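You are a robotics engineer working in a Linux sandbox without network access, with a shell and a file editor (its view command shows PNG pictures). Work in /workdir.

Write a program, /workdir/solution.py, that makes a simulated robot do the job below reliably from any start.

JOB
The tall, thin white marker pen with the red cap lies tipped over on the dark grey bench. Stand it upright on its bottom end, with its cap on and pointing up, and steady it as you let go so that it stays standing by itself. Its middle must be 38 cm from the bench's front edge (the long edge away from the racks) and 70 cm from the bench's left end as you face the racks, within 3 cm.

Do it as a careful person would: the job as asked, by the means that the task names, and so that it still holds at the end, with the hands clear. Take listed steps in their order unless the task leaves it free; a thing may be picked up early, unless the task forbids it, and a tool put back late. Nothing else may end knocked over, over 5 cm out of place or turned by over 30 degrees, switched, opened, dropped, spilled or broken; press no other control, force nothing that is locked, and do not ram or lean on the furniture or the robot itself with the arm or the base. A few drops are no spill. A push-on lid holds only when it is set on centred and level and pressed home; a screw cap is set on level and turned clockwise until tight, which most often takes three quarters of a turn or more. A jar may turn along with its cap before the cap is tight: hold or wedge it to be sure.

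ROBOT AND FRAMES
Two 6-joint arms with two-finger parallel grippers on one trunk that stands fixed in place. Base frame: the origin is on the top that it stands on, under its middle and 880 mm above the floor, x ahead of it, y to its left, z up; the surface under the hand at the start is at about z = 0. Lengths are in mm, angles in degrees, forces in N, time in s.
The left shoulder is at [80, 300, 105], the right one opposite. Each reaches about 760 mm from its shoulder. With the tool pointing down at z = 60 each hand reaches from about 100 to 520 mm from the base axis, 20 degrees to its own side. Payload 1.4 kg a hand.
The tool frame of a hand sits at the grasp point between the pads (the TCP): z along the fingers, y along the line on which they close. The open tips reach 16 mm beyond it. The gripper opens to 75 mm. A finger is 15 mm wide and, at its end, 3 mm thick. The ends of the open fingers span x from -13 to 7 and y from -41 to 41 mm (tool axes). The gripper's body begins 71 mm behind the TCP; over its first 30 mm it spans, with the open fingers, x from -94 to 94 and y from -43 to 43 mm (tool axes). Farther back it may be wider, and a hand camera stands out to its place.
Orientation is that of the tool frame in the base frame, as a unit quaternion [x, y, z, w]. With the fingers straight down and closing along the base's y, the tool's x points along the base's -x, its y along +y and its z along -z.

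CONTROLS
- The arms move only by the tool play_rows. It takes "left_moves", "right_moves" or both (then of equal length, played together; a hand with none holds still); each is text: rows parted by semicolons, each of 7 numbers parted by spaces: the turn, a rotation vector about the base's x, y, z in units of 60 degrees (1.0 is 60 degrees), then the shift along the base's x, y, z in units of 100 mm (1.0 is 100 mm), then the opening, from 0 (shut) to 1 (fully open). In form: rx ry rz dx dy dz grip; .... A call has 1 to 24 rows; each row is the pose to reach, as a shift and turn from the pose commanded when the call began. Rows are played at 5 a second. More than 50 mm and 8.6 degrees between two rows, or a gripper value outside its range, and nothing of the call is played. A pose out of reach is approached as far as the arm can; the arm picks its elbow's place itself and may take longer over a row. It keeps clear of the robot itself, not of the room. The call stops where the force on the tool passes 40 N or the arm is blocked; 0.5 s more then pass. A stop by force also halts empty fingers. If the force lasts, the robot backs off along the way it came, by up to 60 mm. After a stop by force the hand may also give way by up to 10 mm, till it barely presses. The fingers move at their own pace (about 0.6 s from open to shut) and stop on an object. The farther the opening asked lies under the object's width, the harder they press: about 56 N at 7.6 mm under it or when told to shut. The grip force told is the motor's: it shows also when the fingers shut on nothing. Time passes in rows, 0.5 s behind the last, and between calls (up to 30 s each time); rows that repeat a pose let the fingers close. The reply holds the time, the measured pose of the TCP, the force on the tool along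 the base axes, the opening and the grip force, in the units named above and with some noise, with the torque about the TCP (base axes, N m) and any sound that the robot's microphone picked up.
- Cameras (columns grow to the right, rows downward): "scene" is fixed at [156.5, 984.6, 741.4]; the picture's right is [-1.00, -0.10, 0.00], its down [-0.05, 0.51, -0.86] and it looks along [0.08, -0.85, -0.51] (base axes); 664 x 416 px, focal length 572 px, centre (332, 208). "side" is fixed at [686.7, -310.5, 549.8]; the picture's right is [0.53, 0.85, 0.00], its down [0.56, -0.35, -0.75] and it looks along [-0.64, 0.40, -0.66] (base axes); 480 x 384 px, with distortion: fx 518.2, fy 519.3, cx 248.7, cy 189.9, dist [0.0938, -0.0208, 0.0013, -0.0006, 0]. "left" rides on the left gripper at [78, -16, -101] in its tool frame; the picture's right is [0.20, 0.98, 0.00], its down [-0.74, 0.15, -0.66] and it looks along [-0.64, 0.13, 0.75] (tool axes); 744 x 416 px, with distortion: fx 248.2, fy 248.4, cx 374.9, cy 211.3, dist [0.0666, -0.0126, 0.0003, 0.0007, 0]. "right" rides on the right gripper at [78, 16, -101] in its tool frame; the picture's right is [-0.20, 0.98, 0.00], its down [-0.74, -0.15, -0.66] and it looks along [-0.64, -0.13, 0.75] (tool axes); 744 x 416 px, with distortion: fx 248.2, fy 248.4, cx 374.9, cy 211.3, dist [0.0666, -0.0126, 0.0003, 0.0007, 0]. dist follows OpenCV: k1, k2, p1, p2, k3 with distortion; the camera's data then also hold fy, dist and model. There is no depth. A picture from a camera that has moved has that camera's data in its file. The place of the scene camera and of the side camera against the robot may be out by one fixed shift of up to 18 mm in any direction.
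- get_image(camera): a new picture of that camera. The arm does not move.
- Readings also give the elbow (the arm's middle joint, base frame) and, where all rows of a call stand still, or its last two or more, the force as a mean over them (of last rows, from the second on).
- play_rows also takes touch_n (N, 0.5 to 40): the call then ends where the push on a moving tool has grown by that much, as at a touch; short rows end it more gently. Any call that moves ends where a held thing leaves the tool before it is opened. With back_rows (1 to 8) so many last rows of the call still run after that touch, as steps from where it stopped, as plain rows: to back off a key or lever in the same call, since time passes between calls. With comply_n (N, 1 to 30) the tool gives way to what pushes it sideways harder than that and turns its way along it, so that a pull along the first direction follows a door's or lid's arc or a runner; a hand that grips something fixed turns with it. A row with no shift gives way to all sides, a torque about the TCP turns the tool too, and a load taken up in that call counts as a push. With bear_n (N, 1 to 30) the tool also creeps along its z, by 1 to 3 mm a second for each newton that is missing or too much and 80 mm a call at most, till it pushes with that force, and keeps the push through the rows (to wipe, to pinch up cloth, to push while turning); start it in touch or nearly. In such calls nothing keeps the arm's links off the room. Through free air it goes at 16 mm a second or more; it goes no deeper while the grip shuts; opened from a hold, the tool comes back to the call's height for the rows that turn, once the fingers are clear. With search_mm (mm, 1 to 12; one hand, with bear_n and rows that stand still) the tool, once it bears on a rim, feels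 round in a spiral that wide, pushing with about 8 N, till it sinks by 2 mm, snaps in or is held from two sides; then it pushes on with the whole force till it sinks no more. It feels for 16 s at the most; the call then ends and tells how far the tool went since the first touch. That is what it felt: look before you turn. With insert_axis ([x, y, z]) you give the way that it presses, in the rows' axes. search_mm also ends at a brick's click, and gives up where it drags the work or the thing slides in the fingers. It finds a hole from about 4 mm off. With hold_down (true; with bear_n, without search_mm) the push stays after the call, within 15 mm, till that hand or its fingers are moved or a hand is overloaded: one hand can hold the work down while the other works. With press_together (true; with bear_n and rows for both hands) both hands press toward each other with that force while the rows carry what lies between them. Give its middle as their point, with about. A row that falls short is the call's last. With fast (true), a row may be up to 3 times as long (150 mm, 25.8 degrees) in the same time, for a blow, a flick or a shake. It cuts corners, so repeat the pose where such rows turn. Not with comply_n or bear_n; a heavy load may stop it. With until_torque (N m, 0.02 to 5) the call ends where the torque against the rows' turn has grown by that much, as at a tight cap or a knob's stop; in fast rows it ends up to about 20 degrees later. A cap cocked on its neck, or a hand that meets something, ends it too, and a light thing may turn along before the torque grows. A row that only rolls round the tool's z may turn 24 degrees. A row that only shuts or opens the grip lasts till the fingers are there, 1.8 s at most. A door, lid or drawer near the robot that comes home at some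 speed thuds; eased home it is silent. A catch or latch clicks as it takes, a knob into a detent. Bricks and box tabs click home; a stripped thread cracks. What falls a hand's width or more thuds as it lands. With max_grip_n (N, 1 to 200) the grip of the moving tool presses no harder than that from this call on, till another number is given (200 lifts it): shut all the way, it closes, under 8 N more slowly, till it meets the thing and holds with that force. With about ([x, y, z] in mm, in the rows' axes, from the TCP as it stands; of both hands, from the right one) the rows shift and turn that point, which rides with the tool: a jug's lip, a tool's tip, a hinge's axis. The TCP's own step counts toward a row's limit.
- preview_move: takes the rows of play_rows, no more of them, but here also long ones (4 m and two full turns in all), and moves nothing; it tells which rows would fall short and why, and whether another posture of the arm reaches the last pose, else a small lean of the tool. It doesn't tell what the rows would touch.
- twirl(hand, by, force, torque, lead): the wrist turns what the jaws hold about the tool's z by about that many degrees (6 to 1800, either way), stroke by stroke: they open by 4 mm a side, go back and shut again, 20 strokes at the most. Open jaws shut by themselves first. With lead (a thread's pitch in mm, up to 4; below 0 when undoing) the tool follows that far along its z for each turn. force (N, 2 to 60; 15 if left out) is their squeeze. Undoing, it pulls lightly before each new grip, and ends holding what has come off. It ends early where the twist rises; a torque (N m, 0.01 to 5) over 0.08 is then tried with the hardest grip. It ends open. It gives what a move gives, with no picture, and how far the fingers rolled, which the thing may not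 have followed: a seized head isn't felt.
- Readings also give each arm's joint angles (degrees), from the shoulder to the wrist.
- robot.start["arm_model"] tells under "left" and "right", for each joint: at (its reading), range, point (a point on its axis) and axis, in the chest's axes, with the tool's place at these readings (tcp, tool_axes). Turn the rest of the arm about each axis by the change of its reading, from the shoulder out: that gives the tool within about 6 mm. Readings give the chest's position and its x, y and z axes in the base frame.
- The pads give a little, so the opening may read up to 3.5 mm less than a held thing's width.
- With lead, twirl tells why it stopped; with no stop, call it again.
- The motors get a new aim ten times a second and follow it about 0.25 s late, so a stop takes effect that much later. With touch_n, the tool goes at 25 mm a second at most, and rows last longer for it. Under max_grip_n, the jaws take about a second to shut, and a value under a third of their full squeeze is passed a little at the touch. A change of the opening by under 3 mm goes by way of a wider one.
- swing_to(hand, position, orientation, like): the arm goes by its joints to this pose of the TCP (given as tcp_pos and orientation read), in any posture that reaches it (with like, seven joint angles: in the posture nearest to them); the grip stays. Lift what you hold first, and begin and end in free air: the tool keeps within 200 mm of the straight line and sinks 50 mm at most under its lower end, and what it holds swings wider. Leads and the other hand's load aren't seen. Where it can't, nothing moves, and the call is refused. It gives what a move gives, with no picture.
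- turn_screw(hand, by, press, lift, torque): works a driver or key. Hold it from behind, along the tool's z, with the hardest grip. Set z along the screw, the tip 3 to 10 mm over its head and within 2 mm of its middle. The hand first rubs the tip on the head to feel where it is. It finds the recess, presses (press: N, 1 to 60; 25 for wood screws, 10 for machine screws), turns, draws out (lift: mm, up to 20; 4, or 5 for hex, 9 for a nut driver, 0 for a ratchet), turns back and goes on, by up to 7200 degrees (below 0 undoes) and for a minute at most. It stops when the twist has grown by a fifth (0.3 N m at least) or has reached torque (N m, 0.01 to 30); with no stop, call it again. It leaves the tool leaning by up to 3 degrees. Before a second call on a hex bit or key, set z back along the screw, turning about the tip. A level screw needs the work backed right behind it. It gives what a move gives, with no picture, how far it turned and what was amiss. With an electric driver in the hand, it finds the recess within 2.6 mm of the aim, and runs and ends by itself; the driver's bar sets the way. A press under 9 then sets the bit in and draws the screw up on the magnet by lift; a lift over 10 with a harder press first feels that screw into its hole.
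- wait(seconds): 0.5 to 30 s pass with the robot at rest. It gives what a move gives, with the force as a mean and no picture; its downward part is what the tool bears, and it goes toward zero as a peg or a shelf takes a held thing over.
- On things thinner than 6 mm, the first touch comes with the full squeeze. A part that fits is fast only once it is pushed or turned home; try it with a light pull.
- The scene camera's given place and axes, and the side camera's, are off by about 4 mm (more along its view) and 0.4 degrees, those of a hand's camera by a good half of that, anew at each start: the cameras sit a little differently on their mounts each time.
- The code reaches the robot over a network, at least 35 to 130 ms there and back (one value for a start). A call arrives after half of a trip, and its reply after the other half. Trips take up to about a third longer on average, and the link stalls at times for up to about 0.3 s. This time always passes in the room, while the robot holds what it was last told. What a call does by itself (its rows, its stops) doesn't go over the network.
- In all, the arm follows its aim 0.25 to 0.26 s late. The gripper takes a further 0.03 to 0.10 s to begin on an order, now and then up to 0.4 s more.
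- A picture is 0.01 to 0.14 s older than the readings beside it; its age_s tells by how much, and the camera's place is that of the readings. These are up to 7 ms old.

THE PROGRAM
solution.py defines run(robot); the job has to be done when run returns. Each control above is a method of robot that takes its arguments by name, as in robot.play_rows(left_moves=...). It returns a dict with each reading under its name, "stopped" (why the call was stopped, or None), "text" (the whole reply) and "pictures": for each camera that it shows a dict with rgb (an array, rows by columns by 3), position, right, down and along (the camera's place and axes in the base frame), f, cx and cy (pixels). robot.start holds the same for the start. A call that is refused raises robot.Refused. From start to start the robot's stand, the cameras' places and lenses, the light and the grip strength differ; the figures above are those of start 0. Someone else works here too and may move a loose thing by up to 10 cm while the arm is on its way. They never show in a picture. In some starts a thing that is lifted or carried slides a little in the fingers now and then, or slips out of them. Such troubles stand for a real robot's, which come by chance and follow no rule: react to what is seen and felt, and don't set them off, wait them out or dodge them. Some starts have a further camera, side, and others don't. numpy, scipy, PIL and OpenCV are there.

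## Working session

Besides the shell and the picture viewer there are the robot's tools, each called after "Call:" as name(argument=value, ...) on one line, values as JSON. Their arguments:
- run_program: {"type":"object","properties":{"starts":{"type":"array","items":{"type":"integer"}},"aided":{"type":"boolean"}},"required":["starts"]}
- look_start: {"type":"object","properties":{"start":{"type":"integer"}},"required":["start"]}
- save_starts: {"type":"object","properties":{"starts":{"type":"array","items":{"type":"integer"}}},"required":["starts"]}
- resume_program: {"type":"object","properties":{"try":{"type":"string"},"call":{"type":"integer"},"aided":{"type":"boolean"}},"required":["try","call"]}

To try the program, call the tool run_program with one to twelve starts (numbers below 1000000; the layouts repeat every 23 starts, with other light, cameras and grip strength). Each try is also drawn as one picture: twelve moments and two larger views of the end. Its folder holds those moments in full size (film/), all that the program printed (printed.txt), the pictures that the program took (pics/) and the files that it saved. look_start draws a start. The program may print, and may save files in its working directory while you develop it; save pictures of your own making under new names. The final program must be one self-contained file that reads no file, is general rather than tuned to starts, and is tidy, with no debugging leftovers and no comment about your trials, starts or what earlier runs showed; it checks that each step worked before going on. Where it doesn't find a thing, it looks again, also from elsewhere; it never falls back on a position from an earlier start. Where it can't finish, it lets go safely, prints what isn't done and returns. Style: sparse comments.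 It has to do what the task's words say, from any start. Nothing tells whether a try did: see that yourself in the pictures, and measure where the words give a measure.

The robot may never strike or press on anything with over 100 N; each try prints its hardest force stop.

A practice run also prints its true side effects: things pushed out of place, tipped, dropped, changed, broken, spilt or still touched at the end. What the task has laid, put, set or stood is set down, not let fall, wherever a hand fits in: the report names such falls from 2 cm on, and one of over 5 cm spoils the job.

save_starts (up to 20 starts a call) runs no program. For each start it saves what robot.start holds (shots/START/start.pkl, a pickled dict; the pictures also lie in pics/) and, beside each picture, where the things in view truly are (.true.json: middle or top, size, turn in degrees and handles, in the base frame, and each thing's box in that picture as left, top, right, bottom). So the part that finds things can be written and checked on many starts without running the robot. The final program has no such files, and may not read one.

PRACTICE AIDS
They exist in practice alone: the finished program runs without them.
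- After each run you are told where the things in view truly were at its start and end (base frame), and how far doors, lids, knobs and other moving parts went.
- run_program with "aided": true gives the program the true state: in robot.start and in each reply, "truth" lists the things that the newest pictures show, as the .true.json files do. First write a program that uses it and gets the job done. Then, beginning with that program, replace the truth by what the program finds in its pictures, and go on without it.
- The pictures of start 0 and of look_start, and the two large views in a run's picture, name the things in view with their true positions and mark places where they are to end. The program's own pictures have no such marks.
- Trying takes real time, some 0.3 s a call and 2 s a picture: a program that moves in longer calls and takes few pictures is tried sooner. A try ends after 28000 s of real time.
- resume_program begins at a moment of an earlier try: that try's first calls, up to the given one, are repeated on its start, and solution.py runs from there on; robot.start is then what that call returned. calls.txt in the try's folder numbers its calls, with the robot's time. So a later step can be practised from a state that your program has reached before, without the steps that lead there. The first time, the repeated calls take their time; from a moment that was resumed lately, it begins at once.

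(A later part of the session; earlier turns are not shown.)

```bash
cd /workdir && for s in 0 1 2; do echo == $s; cat runs/008_start$s/notes.txt; done
```

```text
== 0
8 find_goal [298.6   8.6   0. ] yaw -5.0
10   see left None
10 locate foot [269.7 -86.6   8.9] ax [57.3 -0.7 -0. ] m 0.98 TRUE foot [270. -91.   9.] ax [57.3  0.   0. ] tilt 90 low -2.0
12   see right foot [269.7 -95.4   7.6] ax [57.3  0.6 -0.2] m 1.00
14   see right foot [267.6 -94.3  11.8] ax [57.3  0.8 -0.5] m 1.00
24 feel 27.1 [-1.4 -1.1 -2.  -1.3 -0.6 -0.3 -0.2  0.5]
26 pick [('foot [95.   0.  39.9] ax [-54.7  -0.  -17.2] m 0.00', 17.3)]
29 turn_upright [292.1   1.  124.7]
31 held_pen foot [286.2  17.5  30.6] ax [ 1.1  0.5 57.3] m 0.00 tilt 1.2 fix True TRUE foot [289.8   6.8  27. ] ax [ 1.1  1.1 57.3] tilt 1 low 27.0
32 straighten [303.   -9.6 105. ]
34 held_pen foot [298.7   8.   12.6] ax [-0.5  0.3 57.3] m 0.00 tilt 0.6 fix True TRUE foot [302.  -1.   8.] ax [ 0.   0.  57.3] tilt 0 low 8.0
43 feel 105.0 [-1.3 -0.4 -2.5 -1.8 -1.3 -0.8  0.2 -0.1  0.4]
45 held_pen foot [299.5  10.8   6.3] ax [-0.8 -0.4 57.3] m 0.00 tilt 0.9 fix True TRUE foot [305.2   1.2   0. ] ax [-1.1 -1.1 57.3] tilt 1 low 0.0
52 locate foot [304.4   4.    0. ] ax [ 0.   0.  57.3] m 0.92 TRUE foot [305.   0.   0.] ax [ 0.   0.  57.3] tilt 0 low 0.0
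== 1
8 find_goal [261.6 107.9   0. ] yaw -2.8
10   see left None
10 locate foot [233.6   8.3   8.9] ax [57.3 -0.7 -0. ] m 0.99 TRUE foot [220.   11.2   9. ] ax [57.3 -1.1  0. ] tilt 90 low -2.0
12   see right foot [218.    1.    8.9] ax [57.2  2.8  0.5] m 1.00
14   see right foot [217.8   1.   12.1] ax [57.2  2.8  0.1] m 1.00
24 feel 28.1 [-2.3 -2.1 -0.3 -2.  -0.6 -0.4 -0.4  0.3]
26 pick [('foot [98.7  0.  33.3] ax [-55.5  -0.  -14.1] m 0.00', 17.3)]
29 turn_upright [257.   99.5 123.4]
31 held_pen foot [261.6 104.9  25. ] ax [ 2.6  0.4 57.2] m 0.00 tilt 2.6 fix True TRUE foot [247.5 106.   23.1] ax [ 3.3  0.  57.2] tilt 3 low 23.0
32 straighten [252.5 101.8 110.9]
34 held_pen foot [261.7 108.3  13.7] ax [-0.1 -0.4 57.3] m 0.00 tilt 0.4 fix True TRUE foot [249. 108.  12.] ax [ 0.   0.  57.3] tilt 1 low 12.0
45 feel 110.9 [-1.9 -1.4 -2.2 -0.7 -2.3 -1.5 -1.4 -0.3 -0.1 -0.2  0.7]
47 held_pen foot [261.6 111.    2.9] ax [-0.4 -1.1 57.3] m 0.00 tilt 1.2 fix True TRUE foot [250.2 111.2   0. ] ax [-1.1 -1.1 57.3] tilt 2 low 0.0
54 locate foot [262.7 109.4   0. ] ax [ 0.2  0.1 57.3] m 0.96 TRUE foot [249. 111.   0.] ax [ 0.   0.  57.3] tilt 0 low 0.0
== 2
8 find_goal [245.5  57.2   0. ] yaw 0.9
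10   see left None
10 locate foot [218.1 -45.9   8.9] ax [57.3 -0.7 -0. ] m 1.00 TRUE foot [220.  -38.8   9. ] ax [57.3 -1.1  0. ] tilt 90 low -2.0
12   see right foot [220.5 -27.9  10.1] ax [57.1 -4.   1.8] m 1.00
14   see right foot [217.4 -29.2  10.1] ax [57.2 -3.5  1.7] m 1.00
27 feel 29.9 [-1.4 -1.8 -0.7 -2.  -1.9 -1.  -1.8 -0.3 -0.5 -0.1  0.4]
29 pick [('foot [93.8  0.  41.7] ax [-53.5  -0.  -20.4] m 0.00', 17.2)]
32 turn_upright [240.6  51.9 124.3]
34 held_pen foot [248.5  44.   16.4] ax [-1.7  5.8 57. ] m 0.00 tilt 6.1 fix True TRUE foot [254.3  46.2  11.3] ax [-2.2  5.5 57. ] tilt 6 low 10.0
35 straighten [241.4  53.7 118.7]
37 held_pen foot [246.5  56.9  11.5] ax [-1.   0.2 57.3] m 0.00 tilt 1.1 fix True TRUE foot [250.   60.2   6. ] ax [ 0.  -1.1 57.3] tilt 1 low 6.0
45 feel 118.7 [-1.6 -1.2 -1.1 -2.  -0.2  0.1 -0.3  1.1]
47 held_pen foot [249.4  60.9   6. ] ax [-1.2 -0.7 57.3] m 0.00 tilt 1.4 fix True TRUE foot [254.2  63.2   0. ] ax [-1.1 -1.1 57.3] tilt 2 low 0.0
54 locate foot [252.5  56.6   0. ] ax [-0.  -0.  57.3] m 0.96 TRUE foot [254.  62.   0.] ax [ 0.   0.  57.3] tilt 0 low 0.0
```

View /workdir/runs/008_start1/film.png

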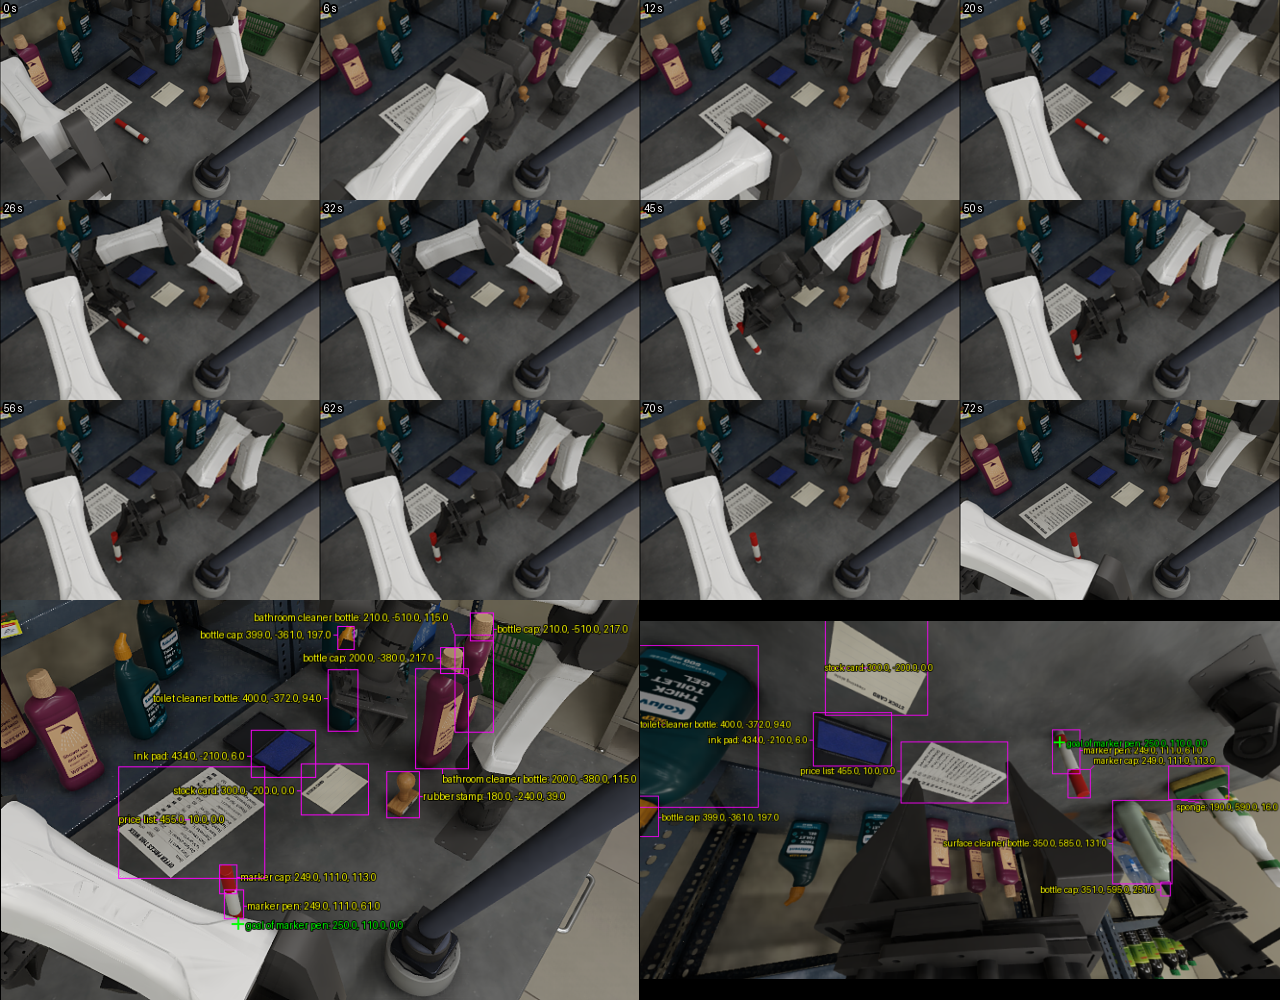

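Call:
run_program(starts=[3,4,5,6,7,8,9,10,11,12,13,14], aided=true)

```text
start 3: the program ran to its end; ended at 97 s after 74 calls; force stops 0; side effects: none; picture: runs/009_start3/film.png
truly, at the start (base frame, mm): marker pen middle [331.0, -91.0, 9.0], turned -90.0 degrees; pricing bench top [277.0, 10.0, 0.0], turned -90.0 degrees; surface cleaner bottle middle [400.0, 485.0, 131.0], turned -96.0 degrees; rubber stamp middle [230.0, -340.0, 39.0], turned -90.0 degrees; marker cap middle [383.0, -91.0, 9.0], turned -90.0 degrees; stock card middle [350.0, -300.0, 0.0], turned -93.0 degrees; sponge middle [240.0, 490.0, 16.0]; ink pad middle [484.0, -310.0, 6.0], turned -90.0 degrees; price list middle [505.0, -90.0, 0.0]; bathroom cleaner bottle middle [250.0, -480.0, 115.0], turned -97.0 degrees; bottle cap middle [449.0, -462.0, 197.0], turned -85.0 degrees; bathroom cleaner bottle middle [724.0, 228.0, 115.0], turned -90.0 degrees; floor cleaner bottle middle [415.0, 635.0, 131.0], turned -82.0 degrees; toilet cleaner bottle middle [450.0, -472.0, 94.0], turned -85.0 degrees; ink pad lid middle [559.0, -310.0, 12.0], turned to 175.0 degrees (shut 0.0, open 175.0); bathroom cleaner bottle middle [730.0, 441.0, 115.0], turned -86.0 degrees
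truly, at the end (base frame, mm): marker pen middle [295.0, 7.0, 61.0], turned 74.0 degrees; pricing bench top [277.0, 10.0, 0.0], turned -90.0 degrees; bottle cap middle [401.0, 495.0, 251.0], turned -96.0 degrees; marker cap middle [295.0, 7.0, 113.0], turned 74.0 degrees; surface cleaner bottle middle [400.0, 485.0, 131.0], turned -96.0 degrees; sponge middle [240.0, 490.0, 16.0]; rubber stamp middle [230.0, -340.0, 39.0], turned -90.0 degrees; stock card middle [350.0, -300.0, 0.0], turned -93.0 degrees; spray bottle middle [240.0, 635.0, 135.0], turned -90.0 degrees; bottle cap middle [413.0, 649.0, 249.0], turned -82.0 degrees; floor cleaner bottle middle [415.0, 635.0, 131.0], turned -82.0 degrees; bathroom cleaner bottle middle [250.0, -480.0, 115.0], turned -97.0 degrees; price list middle [505.0, -90.0, 0.0]; ink pad middle [484.0, -310.0, 6.0], turned -90.0 degrees; bottle cap middle [449.0, -462.0, 197.0], turned -85.0 degrees; toilet cleaner bottle middle [450.0, -472.0, 94.0], turned -85.0 degrees
truly, parts that move: ink pad lid turns from 0 (shut) to 175 (open) degrees: 175 at the start, 175 to 175 on the way, 175 at the end; spray bottle trigger turns from 0 (shut) to 20 (open) degrees: -0 at the start, -0 to -0 on the way, -0 at the end
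Trying again: stopped in row 3 (right hand): the held thing left the tool; the commanded pose is now the measured one.
The pen stands upright, about 5 mm from its place.

start 4: the program ran to its end; ended at 76 s after 55 calls; force stops 0; side effects: none; picture: runs/009_start4/film.png
truly, at the start (base frame, mm): marker pen middle [281.0, 10.0, 9.0], turned -90.0 degrees; pricing bench top [226.0, 110.0, 0.0], turned -90.0 degrees; ink pad middle [434.0, -210.0, 6.0], turned -90.0 degrees; bottle cap middle [399.0, -361.0, 197.0], turned -85.0 degrees; stock card middle [300.0, -200.0, 0.0], turned -93.0 degrees; toilet cleaner bottle middle [400.0, -372.0, 94.0], turned -85.0 degrees; ink pad lid middle [509.0, -210.0, 12.0], turned to 175.0 degrees (shut 0.0, open 175.0); rubber stamp middle [180.0, -240.0, 39.0], turned -90.0 degrees; bathroom cleaner bottle middle [200.0, -380.0, 115.0], turned -97.0 degrees; marker cap middle [333.0, 9.0, 9.0], turned -90.0 degrees; bottle cap middle [200.0, -380.0, 217.0], turned -97.0 degrees; price list middle [455.0, 10.0, 0.0]; bottle cap middle [386.0, -502.0, 197.0], turned -100.0 degrees; toilet cleaner bottle middle [385.0, -512.0, 94.0], turned -100.0 degrees; bottle cap middle [527.0, -507.0, 197.0], turned -102.0 degrees; dented toilet cleaner bottle middle [525.0, -517.0, 94.0], turned -102.0 degrees
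truly, at the end (base frame, mm): marker pen middle [254.0, 105.0, 61.0], turned 44.0 degrees; pricing bench top [226.0, 110.0, 0.0], turned -90.0 degrees; rubber stamp middle [180.0, -240.0, 39.0], turned -90.0 degrees; bottle cap middle [200.0, -380.0, 217.0], turned -97.0 degrees; bottle cap middle [351.0, 595.0, 251.0], turned -96.0 degrees; stock card middle [300.0, -200.0, 0.0], turned -93.0 degrees; bathroom cleaner bottle middle [200.0, -380.0, 115.0], turned -97.0 degrees; surface cleaner bottle middle [350.0, 585.0, 131.0], turned -96.0 degrees; marker cap middle [254.0, 105.0, 113.0], turned 44.0 degrees; bottle cap middle [399.0, -361.0, 197.0], turned -85.0 degrees; sponge middle [190.0, 590.0, 16.0]; ink pad middle [434.0, -210.0, 6.0], turned -90.0 degrees; toilet cleaner bottle middle [400.0, -372.0, 94.0], turned -85.0 degrees; bottle cap middle [210.0, -510.0, 217.0], turned -78.0 degrees; price list middle [455.0, 10.0, 0.0]; bathroom cleaner bottle middle [210.0, -510.0, 115.0], turned -78.0 degrees
truly, parts that move: ink pad lid turns from 0 (shut) to 175 (open) degrees: 175 at the start, 175 to 175 on the way, 175 at the end; pen drawer slides from 0 (shut) to 320 (open) mm: 0 at the start, 0 to 0 on the way, 0 at the end; card drawer slides from 0 (shut) to 320 (open) mm: 0 at the start, 0 to 0 on the way, 0 at the end; spray bottle trigger turns from 0 (shut) to 20 (open) degrees: -0 at the start, -0 to -0 on the way, -0 at the end
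Looking again: the bench's edges were not seen clearly.
The pen stands upright, about 5 mm from its place.

start 5: the program ran to its end; ended at 75 s after 59 calls; force stops 0; side effects: none; picture: runs/009_start5/film.png
truly, at the start (base frame, mm): marker pen middle [281.0, -40.0, 9.0], turned -90.0 degrees; pricing bench top [226.0, 60.0, 0.0], turned -90.0 degrees; bottle cap middle [399.0, -411.0, 197.0], turned -85.0 degrees; toilet cleaner bottle middle [400.0, -422.0, 94.0], turned -85.0 degrees; ink pad middle [434.0, -260.0, 6.0], turned -90.0 degrees; ink pad lid middle [509.0, -260.0, 12.0], turned to 175.0 degrees (shut 0.0, open 175.0); stock card middle [300.0, -250.0, 0.0], turned -93.0 degrees; bathroom cleaner bottle middle [200.0, -430.0, 115.0], turned -97.0 degrees; rubber stamp middle [180.0, -290.0, 39.0], turned -90.0 degrees; bottle cap middle [200.0, -430.0, 217.0], turned -97.0 degrees; marker cap middle [333.0, -41.0, 9.0], turned -90.0 degrees; toilet cleaner bottle middle [385.0, -562.0, 94.0], turned -100.0 degrees; price list middle [455.0, -40.0, 0.0]; bottle cap middle [527.0, -557.0, 197.0], turned -102.0 degrees; dented toilet cleaner bottle middle [525.0, -567.0, 94.0], turned -102.0 degrees; bathroom cleaner bottle middle [210.0, -560.0, 115.0], turned -78.0 degrees
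truly, at the end (base frame, mm): marker pen middle [251.0, 54.0, 61.0], turned 43.0 degrees; pricing bench top [226.0, 60.0, 0.0], turned -90.0 degrees; bottle cap middle [351.0, 545.0, 251.0], turned -96.0 degrees; surface cleaner bottle middle [350.0, 535.0, 131.0], turned -96.0 degrees; rubber stamp middle [180.0, -290.0, 39.0], turned -90.0 degrees; marker cap middle [251.0, 54.0, 113.0], turned 43.0 degrees; stock card middle [300.0, -250.0, 0.0], turned -93.0 degrees; bottle cap middle [200.0, -430.0, 217.0], turned -97.0 degrees; sponge middle [190.0, 540.0, 16.0]; bathroom cleaner bottle middle [200.0, -430.0, 115.0], turned -97.0 degrees; bottle cap middle [399.0, -411.0, 197.0], turned -85.0 degrees; ink pad middle [434.0, -260.0, 6.0], turned -90.0 degrees; price list middle [455.0, -40.0, 0.0]; toilet cleaner bottle middle [400.0, -422.0, 94.0], turned -85.0 degrees; spray bottle middle [190.0, 685.0, 135.0], turned -90.0 degrees; floor cleaner bottle middle [365.0, 685.0, 131.0], turned -82.0 degrees
truly, parts that move: ink pad lid turns from 0 (shut) to 175 (open) degrees: 175 at the start, 175 to 175 on the way, 175 at the end; brush drawer slides from 0 (shut) to 320 (open) mm: 0 at the start, 0 to 0 on the way, 0 at the end; spray bottle trigger turns from 0 (shut) to 20 (open) degrees: -0 at the start, -0 to -0 on the way, -0 at the end
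The pen stands upright, about 4 mm from its place.

start 6: the program ran to its end; ended at 128 s after 101 calls; force stops 0; side effects: none; picture: runs/009_start6/film.png
truly, at the start (base frame, mm): marker pen middle [331.0, -91.0, 9.0], turned -90.0 degrees; pricing bench top [277.0, 10.0, 0.0], turned -90.0 degrees; surface cleaner bottle middle [400.0, 485.0, 131.0], turned -96.0 degrees; rubber stamp middle [230.0, -340.0, 39.0], turned -90.0 degrees; stock card middle [350.0, -300.0, 0.0], turned -93.0 degrees; marker cap middle [383.0, -91.0, 9.0], turned -90.0 degrees; sponge middle [240.0, 490.0, 16.0]; bottle cap middle [250.0, -480.0, 217.0], turned -97.0 degrees; bathroom cleaner bottle middle [250.0, -480.0, 115.0], turned -97.0 degrees; ink pad middle [484.0, -310.0, 6.0], turned -90.0 degrees; price list middle [505.0, -90.0, 0.0]; bottle cap middle [449.0, -462.0, 197.0], turned -85.0 degrees; bathroom cleaner bottle middle [724.0, 228.0, 115.0], turned -90.0 degrees; floor cleaner bottle middle [415.0, 635.0, 131.0], turned -82.0 degrees; toilet cleaner bottle middle [450.0, -472.0, 94.0], turned -85.0 degrees; bottle cap middle [724.0, 228.0, 217.0], turned -90.0 degrees
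truly, at the end (base frame, mm): marker pen middle [300.0, 9.0, 61.0], turned 48.0 degrees; pricing bench top [277.0, 10.0, 0.0], turned -90.0 degrees; bottle cap middle [401.0, 495.0, 251.0], turned -96.0 degrees; marker cap middle [300.0, 9.0, 113.0], turned 48.0 degrees; surface cleaner bottle middle [400.0, 485.0, 131.0], turned -96.0 degrees; sponge middle [240.0, 490.0, 16.0]; rubber stamp middle [230.0, -340.0, 39.0], turned -90.0 degrees; stock card middle [350.0, -300.0, 0.0], turned -93.0 degrees; spray bottle middle [240.0, 635.0, 135.0], turned -90.0 degrees; bottle cap middle [413.0, 649.0, 249.0], turned -82.0 degrees; bathroom cleaner bottle middle [250.0, -480.0, 115.0], turned -97.0 degrees; floor cleaner bottle middle [415.0, 635.0, 131.0], turned -82.0 degrees; price list middle [505.0, -90.0, 0.0]; ink pad middle [484.0, -310.0, 6.0], turned -90.0 degrees; bottle cap middle [449.0, -462.0, 197.0], turned -85.0 degrees; toilet cleaner bottle middle [450.0, -472.0, 94.0], turned -85.0 degrees
truly, parts that move: ink pad lid turns from 0 (shut) to 175 (open) degrees: 175 at the start, 175 to 175 on the way, 175 at the end; spray bottle trigger turns from 0 (shut) to 20 (open) degrees: -0 at the start, -0 to -0 on the way, -0 at the end
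Trying again: the pen is not seen in the hand.
The pen stands upright, about 4 mm from its place.

start 7: the program ran to its end; ended at 25 s after 14 calls; force stops 0; side effects: none; picture: runs/009_start7/film.png
truly, at the start (base frame, mm): marker pen middle [281.0, 10.0, 9.0], turned -90.0 degrees; pricing bench top [226.0, 110.0, 0.0], turned -90.0 degrees; ink pad middle [434.0, -210.0, 6.0], turned -90.0 degrees; bottle cap middle [399.0, -361.0, 197.0], turned -85.0 degrees; toilet cleaner bottle middle [400.0, -372.0, 94.0], turned -85.0 degrees; stock card middle [300.0, -200.0, 0.0], turned -93.0 degrees; ink pad lid middle [509.0, -210.0, 12.0], turned to 175.0 degrees (shut 0.0, open 175.0); rubber stamp middle [180.0, -240.0, 39.0], turned -90.0 degrees; bathroom cleaner bottle middle [200.0, -380.0, 115.0], turned -97.0 degrees; bottle cap middle [200.0, -380.0, 217.0], turned -97.0 degrees; marker cap middle [333.0, 9.0, 9.0], turned -90.0 degrees; price list middle [455.0, 10.0, 0.0]; toilet cleaner bottle middle [385.0, -512.0, 94.0], turned -100.0 degrees; bottle cap middle [527.0, -507.0, 197.0], turned -102.0 degrees; dented toilet cleaner bottle middle [525.0, -517.0, 94.0], turned -102.0 degrees; toilet cleaner bottle middle [702.0, -105.0, 94.0], turned -74.0 degrees
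truly, at the end (base frame, mm): marker pen middle [281.0, 10.0, 9.0], turned -90.0 degrees; pricing bench top [226.0, 110.0, 0.0], turned -90.0 degrees; bottle cap middle [200.0, -380.0, 217.0], turned -97.0 degrees; rubber stamp middle [180.0, -240.0, 39.0], turned -90.0 degrees; stock card middle [300.0, -200.0, 0.0], turned -93.0 degrees; bathroom cleaner bottle middle [200.0, -380.0, 115.0], turned -97.0 degrees; bottle cap middle [399.0, -361.0, 197.0], turned -85.0 degrees; marker cap middle [333.0, 9.0, 9.0], turned -90.0 degrees; toilet cleaner bottle middle [400.0, -372.0, 94.0], turned -85.0 degrees; ink pad middle [434.0, -210.0, 6.0], turned -90.0 degrees; bottle cap middle [210.0, -510.0, 217.0], turned -78.0 degrees; pen drawer middle [17.0, 110.0, -116.0], slid to 0.0 (shut 0.0, open 320.0); bathroom cleaner bottle middle [210.0, -510.0, 115.0], turned -78.0 degrees; ink pad lid middle [509.0, -210.0, 12.0], turned to 175.0 degrees (shut 0.0, open 175.0); price list middle [455.0, 10.0, 0.0]; toilet cleaner bottle middle [385.0, -512.0, 94.0], turned -100.0 degrees
truly, parts that move: ink pad lid turns from 0 (shut) to 175 (open) degrees: 175 at the start, 175 to 175 on the way, 175 at the end; pen drawer slides from 0 (shut) to 320 (open) mm: 0 at the start, 0 to 0 on the way, 0 at the end; card drawer slides from 0 (shut) to 320 (open) mm: 0 at the start, 0 to 0 on the way, 0 at the end; spray bottle trigger turns from 0 (shut) to 20 (open) degrees: -0 at the start, -0 to -0 on the way, -0 at the end
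Looking again: the bench's edges were not seen clearly.
Looking again: the bench's edges were not seen clearly.
Looking again: the bench's edges were not seen clearly.
Looking again: the bench's edges were not seen clearly.
Not done, the pen does not stand in its place: the bench's front edge and left end were not found.

start 8: the program ran to its end; ended at 71 s after 50 calls; force stops 0; side effects: none; picture: runs/009_start8/film.png
truly, at the start (base frame, mm): marker pen middle [281.0, -40.0, 9.0], turned -90.0 degrees; pricing bench top [226.0, 60.0, 0.0], turned -90.0 degrees; bottle cap middle [399.0, -411.0, 197.0], turned -85.0 degrees; ink pad middle [434.0, -260.0, 6.0], turned -90.0 degrees; toilet cleaner bottle middle [400.0, -422.0, 94.0], turned -85.0 degrees; ink pad lid middle [509.0, -260.0, 12.0], turned to 175.0 degrees (shut 0.0, open 175.0); stock card middle [300.0, -250.0, 0.0], turned -93.0 degrees; surface cleaner bottle middle [350.0, 535.0, 131.0], turned -96.0 degrees; bathroom cleaner bottle middle [200.0, -430.0, 115.0], turned -97.0 degrees; rubber stamp middle [180.0, -290.0, 39.0], turned -90.0 degrees; bottle cap middle [200.0, -430.0, 217.0], turned -97.0 degrees; toilet cleaner bottle middle [385.0, -562.0, 94.0], turned -100.0 degrees; bathroom cleaner bottle middle [674.0, 278.0, 115.0], turned -90.0 degrees; bottle cap middle [351.0, 545.0, 251.0], turned -96.0 degrees; bottle cap middle [674.0, 278.0, 217.0], turned -90.0 degrees; marker cap middle [333.0, -41.0, 9.0], turned -90.0 degrees
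truly, at the end (base frame, mm): marker pen middle [248.0, 52.0, 61.0], turned 47.0 degrees; pricing bench top [226.0, 60.0, 0.0], turned -90.0 degrees; bottle cap middle [351.0, 545.0, 251.0], turned -96.0 degrees; rubber stamp middle [180.0, -290.0, 39.0], turned -90.0 degrees; surface cleaner bottle middle [350.0, 535.0, 131.0], turned -96.0 degrees; marker cap middle [248.0, 52.0, 113.0], turned 47.0 degrees; stock card middle [300.0, -250.0, 0.0], turned -93.0 degrees; bottle cap middle [200.0, -430.0, 217.0], turned -97.0 degrees; bathroom cleaner bottle middle [200.0, -430.0, 115.0], turned -97.0 degrees; sponge middle [190.0, 540.0, 16.0]; bottle cap middle [399.0, -411.0, 197.0], turned -85.0 degrees; ink pad middle [434.0, -260.0, 6.0], turned -90.0 degrees; toilet cleaner bottle middle [400.0, -422.0, 94.0], turned -85.0 degrees; price list middle [455.0, -40.0, 0.0]; spray bottle middle [190.0, 685.0, 135.0], turned -90.0 degrees; floor cleaner bottle middle [365.0, 685.0, 131.0], turned -82.0 degrees
truly, parts that move: ink pad lid turns from 0 (shut) to 175 (open) degrees: 175 at the start, 175 to 175 on the way, 175 at the end; pen drawer slides from 0 (shut) to 320 (open) mm: 0 at the start, 0 to 0 on the way, 0 at the end; brush drawer slides from 0 (shut) to 320 (open) mm: 0 at the start, 0 to 0 on the way, 0 at the end; card drawer slides from 0 (shut) to 320 (open) mm: 0 at the start, 0 to 0 on the way, 0 at the end; spray bottle trigger turns from 0 (shut) to 20 (open) degrees: -0 at the start, -0 to -0 on the way, -0 at the end
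The pen stands upright, about 4 mm from its place.

start 9: the program ran to its end; ended at 95 s after 73 calls; force stops 0; side effects: none; picture: runs/009_start9/film.png
truly, at the start (base frame, mm): marker pen middle [281.0, 10.0, 9.0], turned -90.0 degrees; pricing bench top [226.0, 110.0, 0.0], turned -90.0 degrees; ink pad middle [434.0, -210.0, 6.0], turned -90.0 degrees; bottle cap middle [399.0, -361.0, 197.0], turned -85.0 degrees; stock card middle [300.0, -200.0, 0.0], turned -93.0 degrees; toilet cleaner bottle middle [400.0, -372.0, 94.0], turned -85.0 degrees; ink pad lid middle [509.0, -210.0, 12.0], turned to 175.0 degrees (shut 0.0, open 175.0); rubber stamp middle [180.0, -240.0, 39.0], turned -90.0 degrees; marker cap middle [333.0, 9.0, 9.0], turned -90.0 degrees; bathroom cleaner bottle middle [200.0, -380.0, 115.0], turned -97.0 degrees; bottle cap middle [200.0, -380.0, 217.0], turned -97.0 degrees; price list middle [455.0, 10.0, 0.0]; bottle cap middle [386.0, -502.0, 197.0], turned -100.0 degrees; toilet cleaner bottle middle [385.0, -512.0, 94.0], turned -100.0 degrees; bottle cap middle [527.0, -507.0, 197.0], turned -102.0 degrees; dented toilet cleaner bottle middle [525.0, -517.0, 94.0], turned -102.0 degrees
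truly, at the end (base frame, mm): marker pen middle [254.0, 104.0, 61.0], turned 87.0 degrees; pricing bench top [226.0, 110.0, 0.0], turned -90.0 degrees; bottle cap middle [200.0, -380.0, 217.0], turned -97.0 degrees; rubber stamp middle [180.0, -240.0, 39.0], turned -90.0 degrees; stock card middle [300.0, -200.0, 0.0], turned -93.0 degrees; bathroom cleaner bottle middle [200.0, -380.0, 115.0], turned -97.0 degrees; bottle cap middle [351.0, 595.0, 251.0], turned -96.0 degrees; surface cleaner bottle middle [350.0, 585.0, 131.0], turned -96.0 degrees; marker cap middle [254.0, 104.0, 113.0], turned 87.0 degrees; bottle cap middle [399.0, -361.0, 197.0], turned -85.0 degrees; sponge middle [190.0, 590.0, 16.0]; toilet cleaner bottle middle [400.0, -372.0, 94.0], turned -85.0 degrees; ink pad middle [434.0, -210.0, 6.0], turned -90.0 degrees; bottle cap middle [210.0, -510.0, 217.0], turned -78.0 degrees; bathroom cleaner bottle middle [210.0, -510.0, 115.0], turned -78.0 degrees; ink pad lid middle [509.0, -210.0, 12.0], turned to 175.0 degrees (shut 0.0, open 175.0)
truly, parts that move: ink pad lid turns from 0 (shut) to 175 (open) degrees: 175 at the start, 175 to 175 on the way, 175 at the end; pen drawer slides from 0 (shut) to 320 (open) mm: 0 at the start, 0 to 0 on the way, 0 at the end; card drawer slides from 0 (shut) to 320 (open) mm: 0 at the start, 0 to 0 on the way, 0 at the end; spray bottle trigger turns from 0 (shut) to 20 (open) degrees: -0 at the start, -0 to -0 on the way, -0 at the end
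Trying again: stopped in row 3 (right hand): the held thing left the tool; the commanded pose is now the measured one.
The pen stands upright, about 3 mm from its place.

start 10: the program ran to its end; ended at 79 s after 59 calls; force stops 0; side effects: none; picture: runs/009_start10/film.png
truly, at the start (base frame, mm): marker pen middle [281.0, -40.0, 9.0], turned -90.0 degrees; pricing bench top [226.0, 60.0, 0.0], turned -90.0 degrees; bottle cap middle [399.0, -411.0, 197.0], turned -85.0 degrees; ink pad middle [434.0, -260.0, 6.0], turned -90.0 degrees; toilet cleaner bottle middle [400.0, -422.0, 94.0], turned -85.0 degrees; ink pad lid middle [509.0, -260.0, 12.0], turned to 175.0 degrees (shut 0.0, open 175.0); stock card middle [300.0, -250.0, 0.0], turned -93.0 degrees; bathroom cleaner bottle middle [200.0, -430.0, 115.0], turned -97.0 degrees; surface cleaner bottle middle [350.0, 535.0, 131.0], turned -96.0 degrees; rubber stamp middle [180.0, -290.0, 39.0], turned -90.0 degrees; bottle cap middle [386.0, -552.0, 197.0], turned -100.0 degrees; toilet cleaner bottle middle [385.0, -562.0, 94.0], turned -100.0 degrees; bathroom cleaner bottle middle [674.0, 278.0, 115.0], turned -90.0 degrees; bottle cap middle [351.0, 545.0, 251.0], turned -96.0 degrees; bottle cap middle [674.0, 278.0, 217.0], turned -90.0 degrees; marker cap middle [333.0, -41.0, 9.0], turned -90.0 degrees
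truly, at the end (base frame, mm): marker pen middle [256.0, 54.0, 61.0], turned 67.0 degrees; pricing bench top [226.0, 60.0, 0.0], turned -90.0 degrees; bottle cap middle [351.0, 545.0, 251.0], turned -96.0 degrees; surface cleaner bottle middle [350.0, 535.0, 131.0], turned -96.0 degrees; rubber stamp middle [180.0, -290.0, 39.0], turned -90.0 degrees; marker cap middle [256.0, 54.0, 113.0], turned 67.0 degrees; stock card middle [300.0, -250.0, 0.0], turned -93.0 degrees; sponge middle [190.0, 540.0, 16.0]; bathroom cleaner bottle middle [200.0, -430.0, 115.0], turned -97.0 degrees; bottle cap middle [399.0, -411.0, 197.0], turned -85.0 degrees; ink pad middle [434.0, -260.0, 6.0], turned -90.0 degrees; price list middle [455.0, -40.0, 0.0]; spray bottle middle [190.0, 685.0, 135.0], turned -90.0 degrees; toilet cleaner bottle middle [400.0, -422.0, 94.0], turned -85.0 degrees; floor cleaner bottle middle [365.0, 685.0, 131.0], turned -82.0 degrees; ink pad lid middle [509.0, -260.0, 12.0], turned to 175.0 degrees (shut 0.0, open 175.0)
truly, parts that move: ink pad lid turns from 0 (shut) to 175 (open) degrees: 175 at the start, 175 to 175 on the way, 175 at the end; pen drawer slides from 0 (shut) to 320 (open) mm: 0 at the start, 0 to 0 on the way, 0 at the end; card drawer slides from 0 (shut) to 320 (open) mm: 0 at the start, 0 to 0 on the way, 0 at the end; spray bottle trigger turns from 0 (shut) to 20 (open) degrees: -0 at the start, -0 to -0 on the way, -0 at the end
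The pen stands upright, about 6 mm from its place.

start 11: the program ran to its end; ended at 75 s after 57 calls; force stops 0; side effects: none; picture: runs/009_start11/film.png
truly, at the start (base frame, mm): marker pen middle [281.0, 10.0, 9.0], turned -90.0 degrees; pricing bench top [226.0, 110.0, 0.0], turned -90.0 degrees; ink pad middle [434.0, -210.0, 6.0], turned -90.0 degrees; bottle cap middle [399.0, -361.0, 197.0], turned -85.0 degrees; stock card middle [300.0, -200.0, 0.0], turned -93.0 degrees; toilet cleaner bottle middle [400.0, -372.0, 94.0], turned -85.0 degrees; ink pad lid middle [509.0, -210.0, 12.0], turned to 175.0 degrees (shut 0.0, open 175.0); rubber stamp middle [180.0, -240.0, 39.0], turned -90.0 degrees; bathroom cleaner bottle middle [200.0, -380.0, 115.0], turned -97.0 degrees; bottle cap middle [200.0, -380.0, 217.0], turned -97.0 degrees; marker cap middle [333.0, 9.0, 9.0], turned -90.0 degrees; price list middle [455.0, 10.0, 0.0]; bottle cap middle [386.0, -502.0, 197.0], turned -100.0 degrees; toilet cleaner bottle middle [385.0, -512.0, 94.0], turned -100.0 degrees; bottle cap middle [527.0, -507.0, 197.0], turned -102.0 degrees; dented toilet cleaner bottle middle [525.0, -517.0, 94.0], turned -102.0 degrees
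truly, at the end (base frame, mm): marker pen middle [248.0, 107.0, 61.0], turned 54.0 degrees; pricing bench top [226.0, 110.0, 0.0], turned -90.0 degrees; rubber stamp middle [180.0, -240.0, 39.0], turned -90.0 degrees; bottle cap middle [200.0, -380.0, 217.0], turned -97.0 degrees; stock card middle [300.0, -200.0, 0.0], turned -93.0 degrees; bathroom cleaner bottle middle [200.0, -380.0, 115.0], turned -97.0 degrees; marker cap middle [248.0, 107.0, 113.0], turned 54.0 degrees; bottle cap middle [351.0, 595.0, 251.0], turned -96.0 degrees; bottle cap middle [399.0, -361.0, 197.0], turned -85.0 degrees; surface cleaner bottle middle [350.0, 585.0, 131.0], turned -96.0 degrees; ink pad middle [434.0, -210.0, 6.0], turned -90.0 degrees; toilet cleaner bottle middle [400.0, -372.0, 94.0], turned -85.0 degrees; sponge middle [190.0, 590.0, 16.0]; bottle cap middle [210.0, -510.0, 217.0], turned -78.0 degrees; bathroom cleaner bottle middle [210.0, -510.0, 115.0], turned -78.0 degrees; ink pad lid middle [509.0, -210.0, 12.0], turned to 175.0 degrees (shut 0.0, open 175.0)
truly, parts that move: ink pad lid turns from 0 (shut) to 175 (open) degrees: 175 at the start, 175 to 175 on the way, 175 at the end; pen drawer slides from 0 (shut) to 320 (open) mm: 0 at the start, 0 to 0 on the way, 0 at the end; card drawer slides from 0 (shut) to 320 (open) mm: 0 at the start, 0 to 0 on the way, 0 at the end; spray bottle trigger turns from 0 (shut) to 20 (open) degrees: -0 at the start, -0 to -0 on the way, -0 at the end
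Looking again: the bench's edges were not seen clearly.
Looking again: the bench's edges were not seen clearly.
The pen stands upright, about 2 mm from its place.

start 12: the program ran to its end; ended at 72 s after 55 calls; force stops 0; side effects: none; picture: runs/009_start12/film.png
truly, at the start (base frame, mm): marker pen middle [281.0, -40.0, 9.0], turned -90.0 degrees; pricing bench top [226.0, 60.0, 0.0], turned -90.0 degrees; bottle cap middle [399.0, -411.0, 197.0], turned -85.0 degrees; ink pad middle [434.0, -260.0, 6.0], turned -90.0 degrees; toilet cleaner bottle middle [400.0, -422.0, 94.0], turned -85.0 degrees; ink pad lid middle [509.0, -260.0, 12.0], turned to 175.0 degrees (shut 0.0, open 175.0); stock card middle [300.0, -250.0, 0.0], turned -93.0 degrees; bathroom cleaner bottle middle [200.0, -430.0, 115.0], turned -97.0 degrees; rubber stamp middle [180.0, -290.0, 39.0], turned -90.0 degrees; marker cap middle [333.0, -41.0, 9.0], turned -90.0 degrees; bottle cap middle [200.0, -430.0, 217.0], turned -97.0 degrees; bottle cap middle [386.0, -552.0, 197.0], turned -100.0 degrees; toilet cleaner bottle middle [385.0, -562.0, 94.0], turned -100.0 degrees; price list middle [455.0, -40.0, 0.0]; bottle cap middle [527.0, -557.0, 197.0], turned -102.0 degrees; dented toilet cleaner bottle middle [525.0, -567.0, 94.0], turned -102.0 degrees
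truly, at the end (base frame, mm): marker pen middle [249.0, 63.0, 61.0], turned 36.0 degrees; pricing bench top [226.0, 60.0, 0.0], turned -90.0 degrees; bottle cap middle [351.0, 545.0, 251.0], turned -96.0 degrees; surface cleaner bottle middle [350.0, 535.0, 131.0], turned -96.0 degrees; rubber stamp middle [180.0, -290.0, 39.0], turned -90.0 degrees; marker cap middle [249.0, 63.0, 113.0], turned 36.0 degrees; stock card middle [300.0, -250.0, 0.0], turned -93.0 degrees; bottle cap middle [200.0, -430.0, 217.0], turned -97.0 degrees; sponge middle [190.0, 540.0, 16.0]; bathroom cleaner bottle middle [200.0, -430.0, 115.0], turned -97.0 degrees; bottle cap middle [399.0, -411.0, 197.0], turned -85.0 degrees; ink pad middle [434.0, -260.0, 6.0], turned -90.0 degrees; spray bottle middle [190.0, 685.0, 135.0], turned -90.0 degrees; price list middle [455.0, -40.0, 0.0]; toilet cleaner bottle middle [400.0, -422.0, 94.0], turned -85.0 degrees; floor cleaner bottle middle [365.0, 685.0, 131.0], turned -82.0 degrees
truly, parts that move: ink pad lid turns from 0 (shut) to 175 (open) degrees: 175 at the start, 175 to 175 on the way, 175 at the end; pen drawer slides from 0 (shut) to 320 (open) mm: 0 at the start, 0 to 0 on the way, 0 at the end; card drawer slides from 0 (shut) to 320 (open) mm: 0 at the start, 0 to 0 on the way, 0 at the end; spray bottle trigger turns from 0 (shut) to 20 (open) degrees: -0 at the start, -0 to -0 on the way, -0 at the end
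The pen stands upright, about 3 mm from its place.

start 13: the program ran to its end; ended at 70 s after 55 calls; force stops 0; side effects: none; picture: runs/009_start13/film.png
truly, at the start (base frame, mm): marker pen middle [281.0, -41.0, 9.0], turned -90.0 degrees; pricing bench top [227.0, 60.0, 0.0], turned -90.0 degrees; marker cap middle [333.0, -41.0, 9.0], turned -90.0 degrees; stock card middle [300.0, -250.0, 0.0], turned -93.0 degrees; rubber stamp middle [180.0, -290.0, 39.0], turned -90.0 degrees; price list middle [455.0, -40.0, 0.0]; ink pad middle [434.0, -260.0, 6.0], turned -90.0 degrees; bottle cap middle [200.0, -430.0, 217.0], turned -97.0 degrees; bathroom cleaner bottle middle [200.0, -430.0, 115.0], turned -97.0 degrees; bottle cap middle [399.0, -412.0, 197.0], turned -85.0 degrees; ink pad lid middle [509.0, -260.0, 12.0], turned to 175.0 degrees (shut 0.0, open 175.0); toilet cleaner bottle middle [400.0, -422.0, 94.0], turned -85.0 degrees; surface cleaner bottle middle [350.0, 535.0, 131.0], turned -96.0 degrees
truly, at the end (base frame, mm): marker pen middle [258.0, 55.0, 61.0], turned 47.0 degrees; pricing bench top [227.0, 60.0, 0.0], turned -90.0 degrees; bottle cap middle [351.0, 545.0, 251.0], turned -96.0 degrees; surface cleaner bottle middle [350.0, 535.0, 131.0], turned -96.0 degrees; rubber stamp middle [180.0, -290.0, 39.0], turned -90.0 degrees; marker cap middle [258.0, 55.0, 113.0], turned 47.0 degrees; stock card middle [300.0, -250.0, 0.0], turned -93.0 degrees; bottle cap middle [200.0, -430.0, 217.0], turned -97.0 degrees; sponge middle [190.0, 540.0, 16.0]; bathroom cleaner bottle middle [200.0, -430.0, 115.0], turned -97.0 degrees; bottle cap middle [399.0, -412.0, 197.0], turned -85.0 degrees;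 ink pad middle [434.0, -260.0, 6.0], turned -90.0 degrees; spray bottle middle [190.0, 685.0, 135.0], turned -90.0 degrees; price list middle [455.0, -40.0, 0.0]; toilet cleaner bottle middle [400.0, -422.0, 94.0], turned -85.0 degrees; floor cleaner bottle middle [365.0, 685.0, 131.0], turned -82.0 degrees
truly, parts that move: ink pad lid turns from 0 (shut) to 175 (open) degrees: 175 at the start, 175 to 175 on the way, 175 at the end; spray bottle trigger turns from 0 (shut) to 20 (open) degrees: -0 at the start, -0 to -0 on the way, -0 at the end; card drawer slides from 0 (shut) to 320 (open) mm: 0 at the start, 0 to 0 on the way, 0 at the end
Looking again: the bench's edges were not seen clearly.
Looking again: the bench's edges were not seen clearly.
The pen stands upright, about 6 mm from its place.

start 14: the program ran to its end; ended at 71 s after 51 calls; force stops 0; side effects: none; picture: runs/009_start14/film.png
truly, at the start (base frame, mm): marker pen middle [281.0, -40.0, 9.0], turned -90.0 degrees; pricing bench top [226.0, 60.0, 0.0], turned -90.0 degrees; bottle cap middle [399.0, -411.0, 197.0], turned -85.0 degrees; toilet cleaner bottle middle [400.0, -422.0, 94.0], turned -85.0 degrees; ink pad middle [434.0, -260.0, 6.0], turned -90.0 degrees; ink pad lid middle [509.0, -260.0, 12.0], turned to 175.0 degrees (shut 0.0, open 175.0); stock card middle [300.0, -250.0, 0.0], turned -93.0 degrees; bathroom cleaner bottle middle [200.0, -430.0, 115.0], turned -97.0 degrees; rubber stamp middle [180.0, -290.0, 39.0], turned -90.0 degrees; surface cleaner bottle middle [350.0, 535.0, 131.0], turned -96.0 degrees; bottle cap middle [200.0, -430.0, 217.0], turned -97.0 degrees; bottle cap middle [386.0, -552.0, 197.0], turned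 -100.0 degrees; toilet cleaner bottle middle [385.0, -562.0, 94.0], turned -100.0 degrees; bathroom cleaner bottle middle [674.0, 278.0, 115.0], turned -90.0 degrees; bottle cap middle [674.0, 278.0, 217.0], turned -90.0 degrees; marker cap middle [333.0, -41.0, 9.0], turned -90.0 degrees
truly, at the end (base frame, mm): marker pen middle [256.0, 61.0, 61.0], turned 50.0 degrees; pricing bench top [226.0, 60.0, 0.0], turned -90.0 degrees; bottle cap middle [351.0, 545.0, 251.0], turned -96.0 degrees; rubber stamp middle [180.0, -290.0, 39.0], turned -90.0 degrees; surface cleaner bottle middle [350.0, 535.0, 131.0], turned -96.0 degrees; marker cap middle [256.0, 61.0, 113.0], turned 50.0 degrees; stock card middle [300.0, -250.0, 0.0], turned -93.0 degrees; bottle cap middle [200.0, -430.0, 217.0], turned -97.0 degrees; sponge middle [190.0, 540.0, 16.0]; bathroom cleaner bottle middle [200.0, -430.0, 115.0], turned -97.0 degrees; bottle cap middle [399.0, -411.0, 197.0], turned -85.0 degrees; ink pad middle [434.0, -260.0, 6.0], turned -90.0 degrees; toilet cleaner bottle middle [400.0, -422.0, 94.0], turned -85.0 degrees; price list middle [455.0, -40.0, 0.0]; spray bottle middle [190.0, 685.0, 135.0], turned -90.0 degrees; floor cleaner bottle middle [365.0, 685.0, 131.0], turned -82.0 degrees
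truly, parts that move: ink pad lid turns from 0 (shut) to 175 (open) degrees: 175 at the start, 175 to 175 on the way, 175 at the end; pen drawer slides from 0 (shut) to 320 (open) mm: 0 at the start, 0 to 0 on the way, 0 at the end; spray bottle trigger turns from 0 (shut) to 20 (open) degrees: -0 at the start, -0 to -0 on the way, -0 at the end
The pen stands upright, about 6 mm from its place.
```

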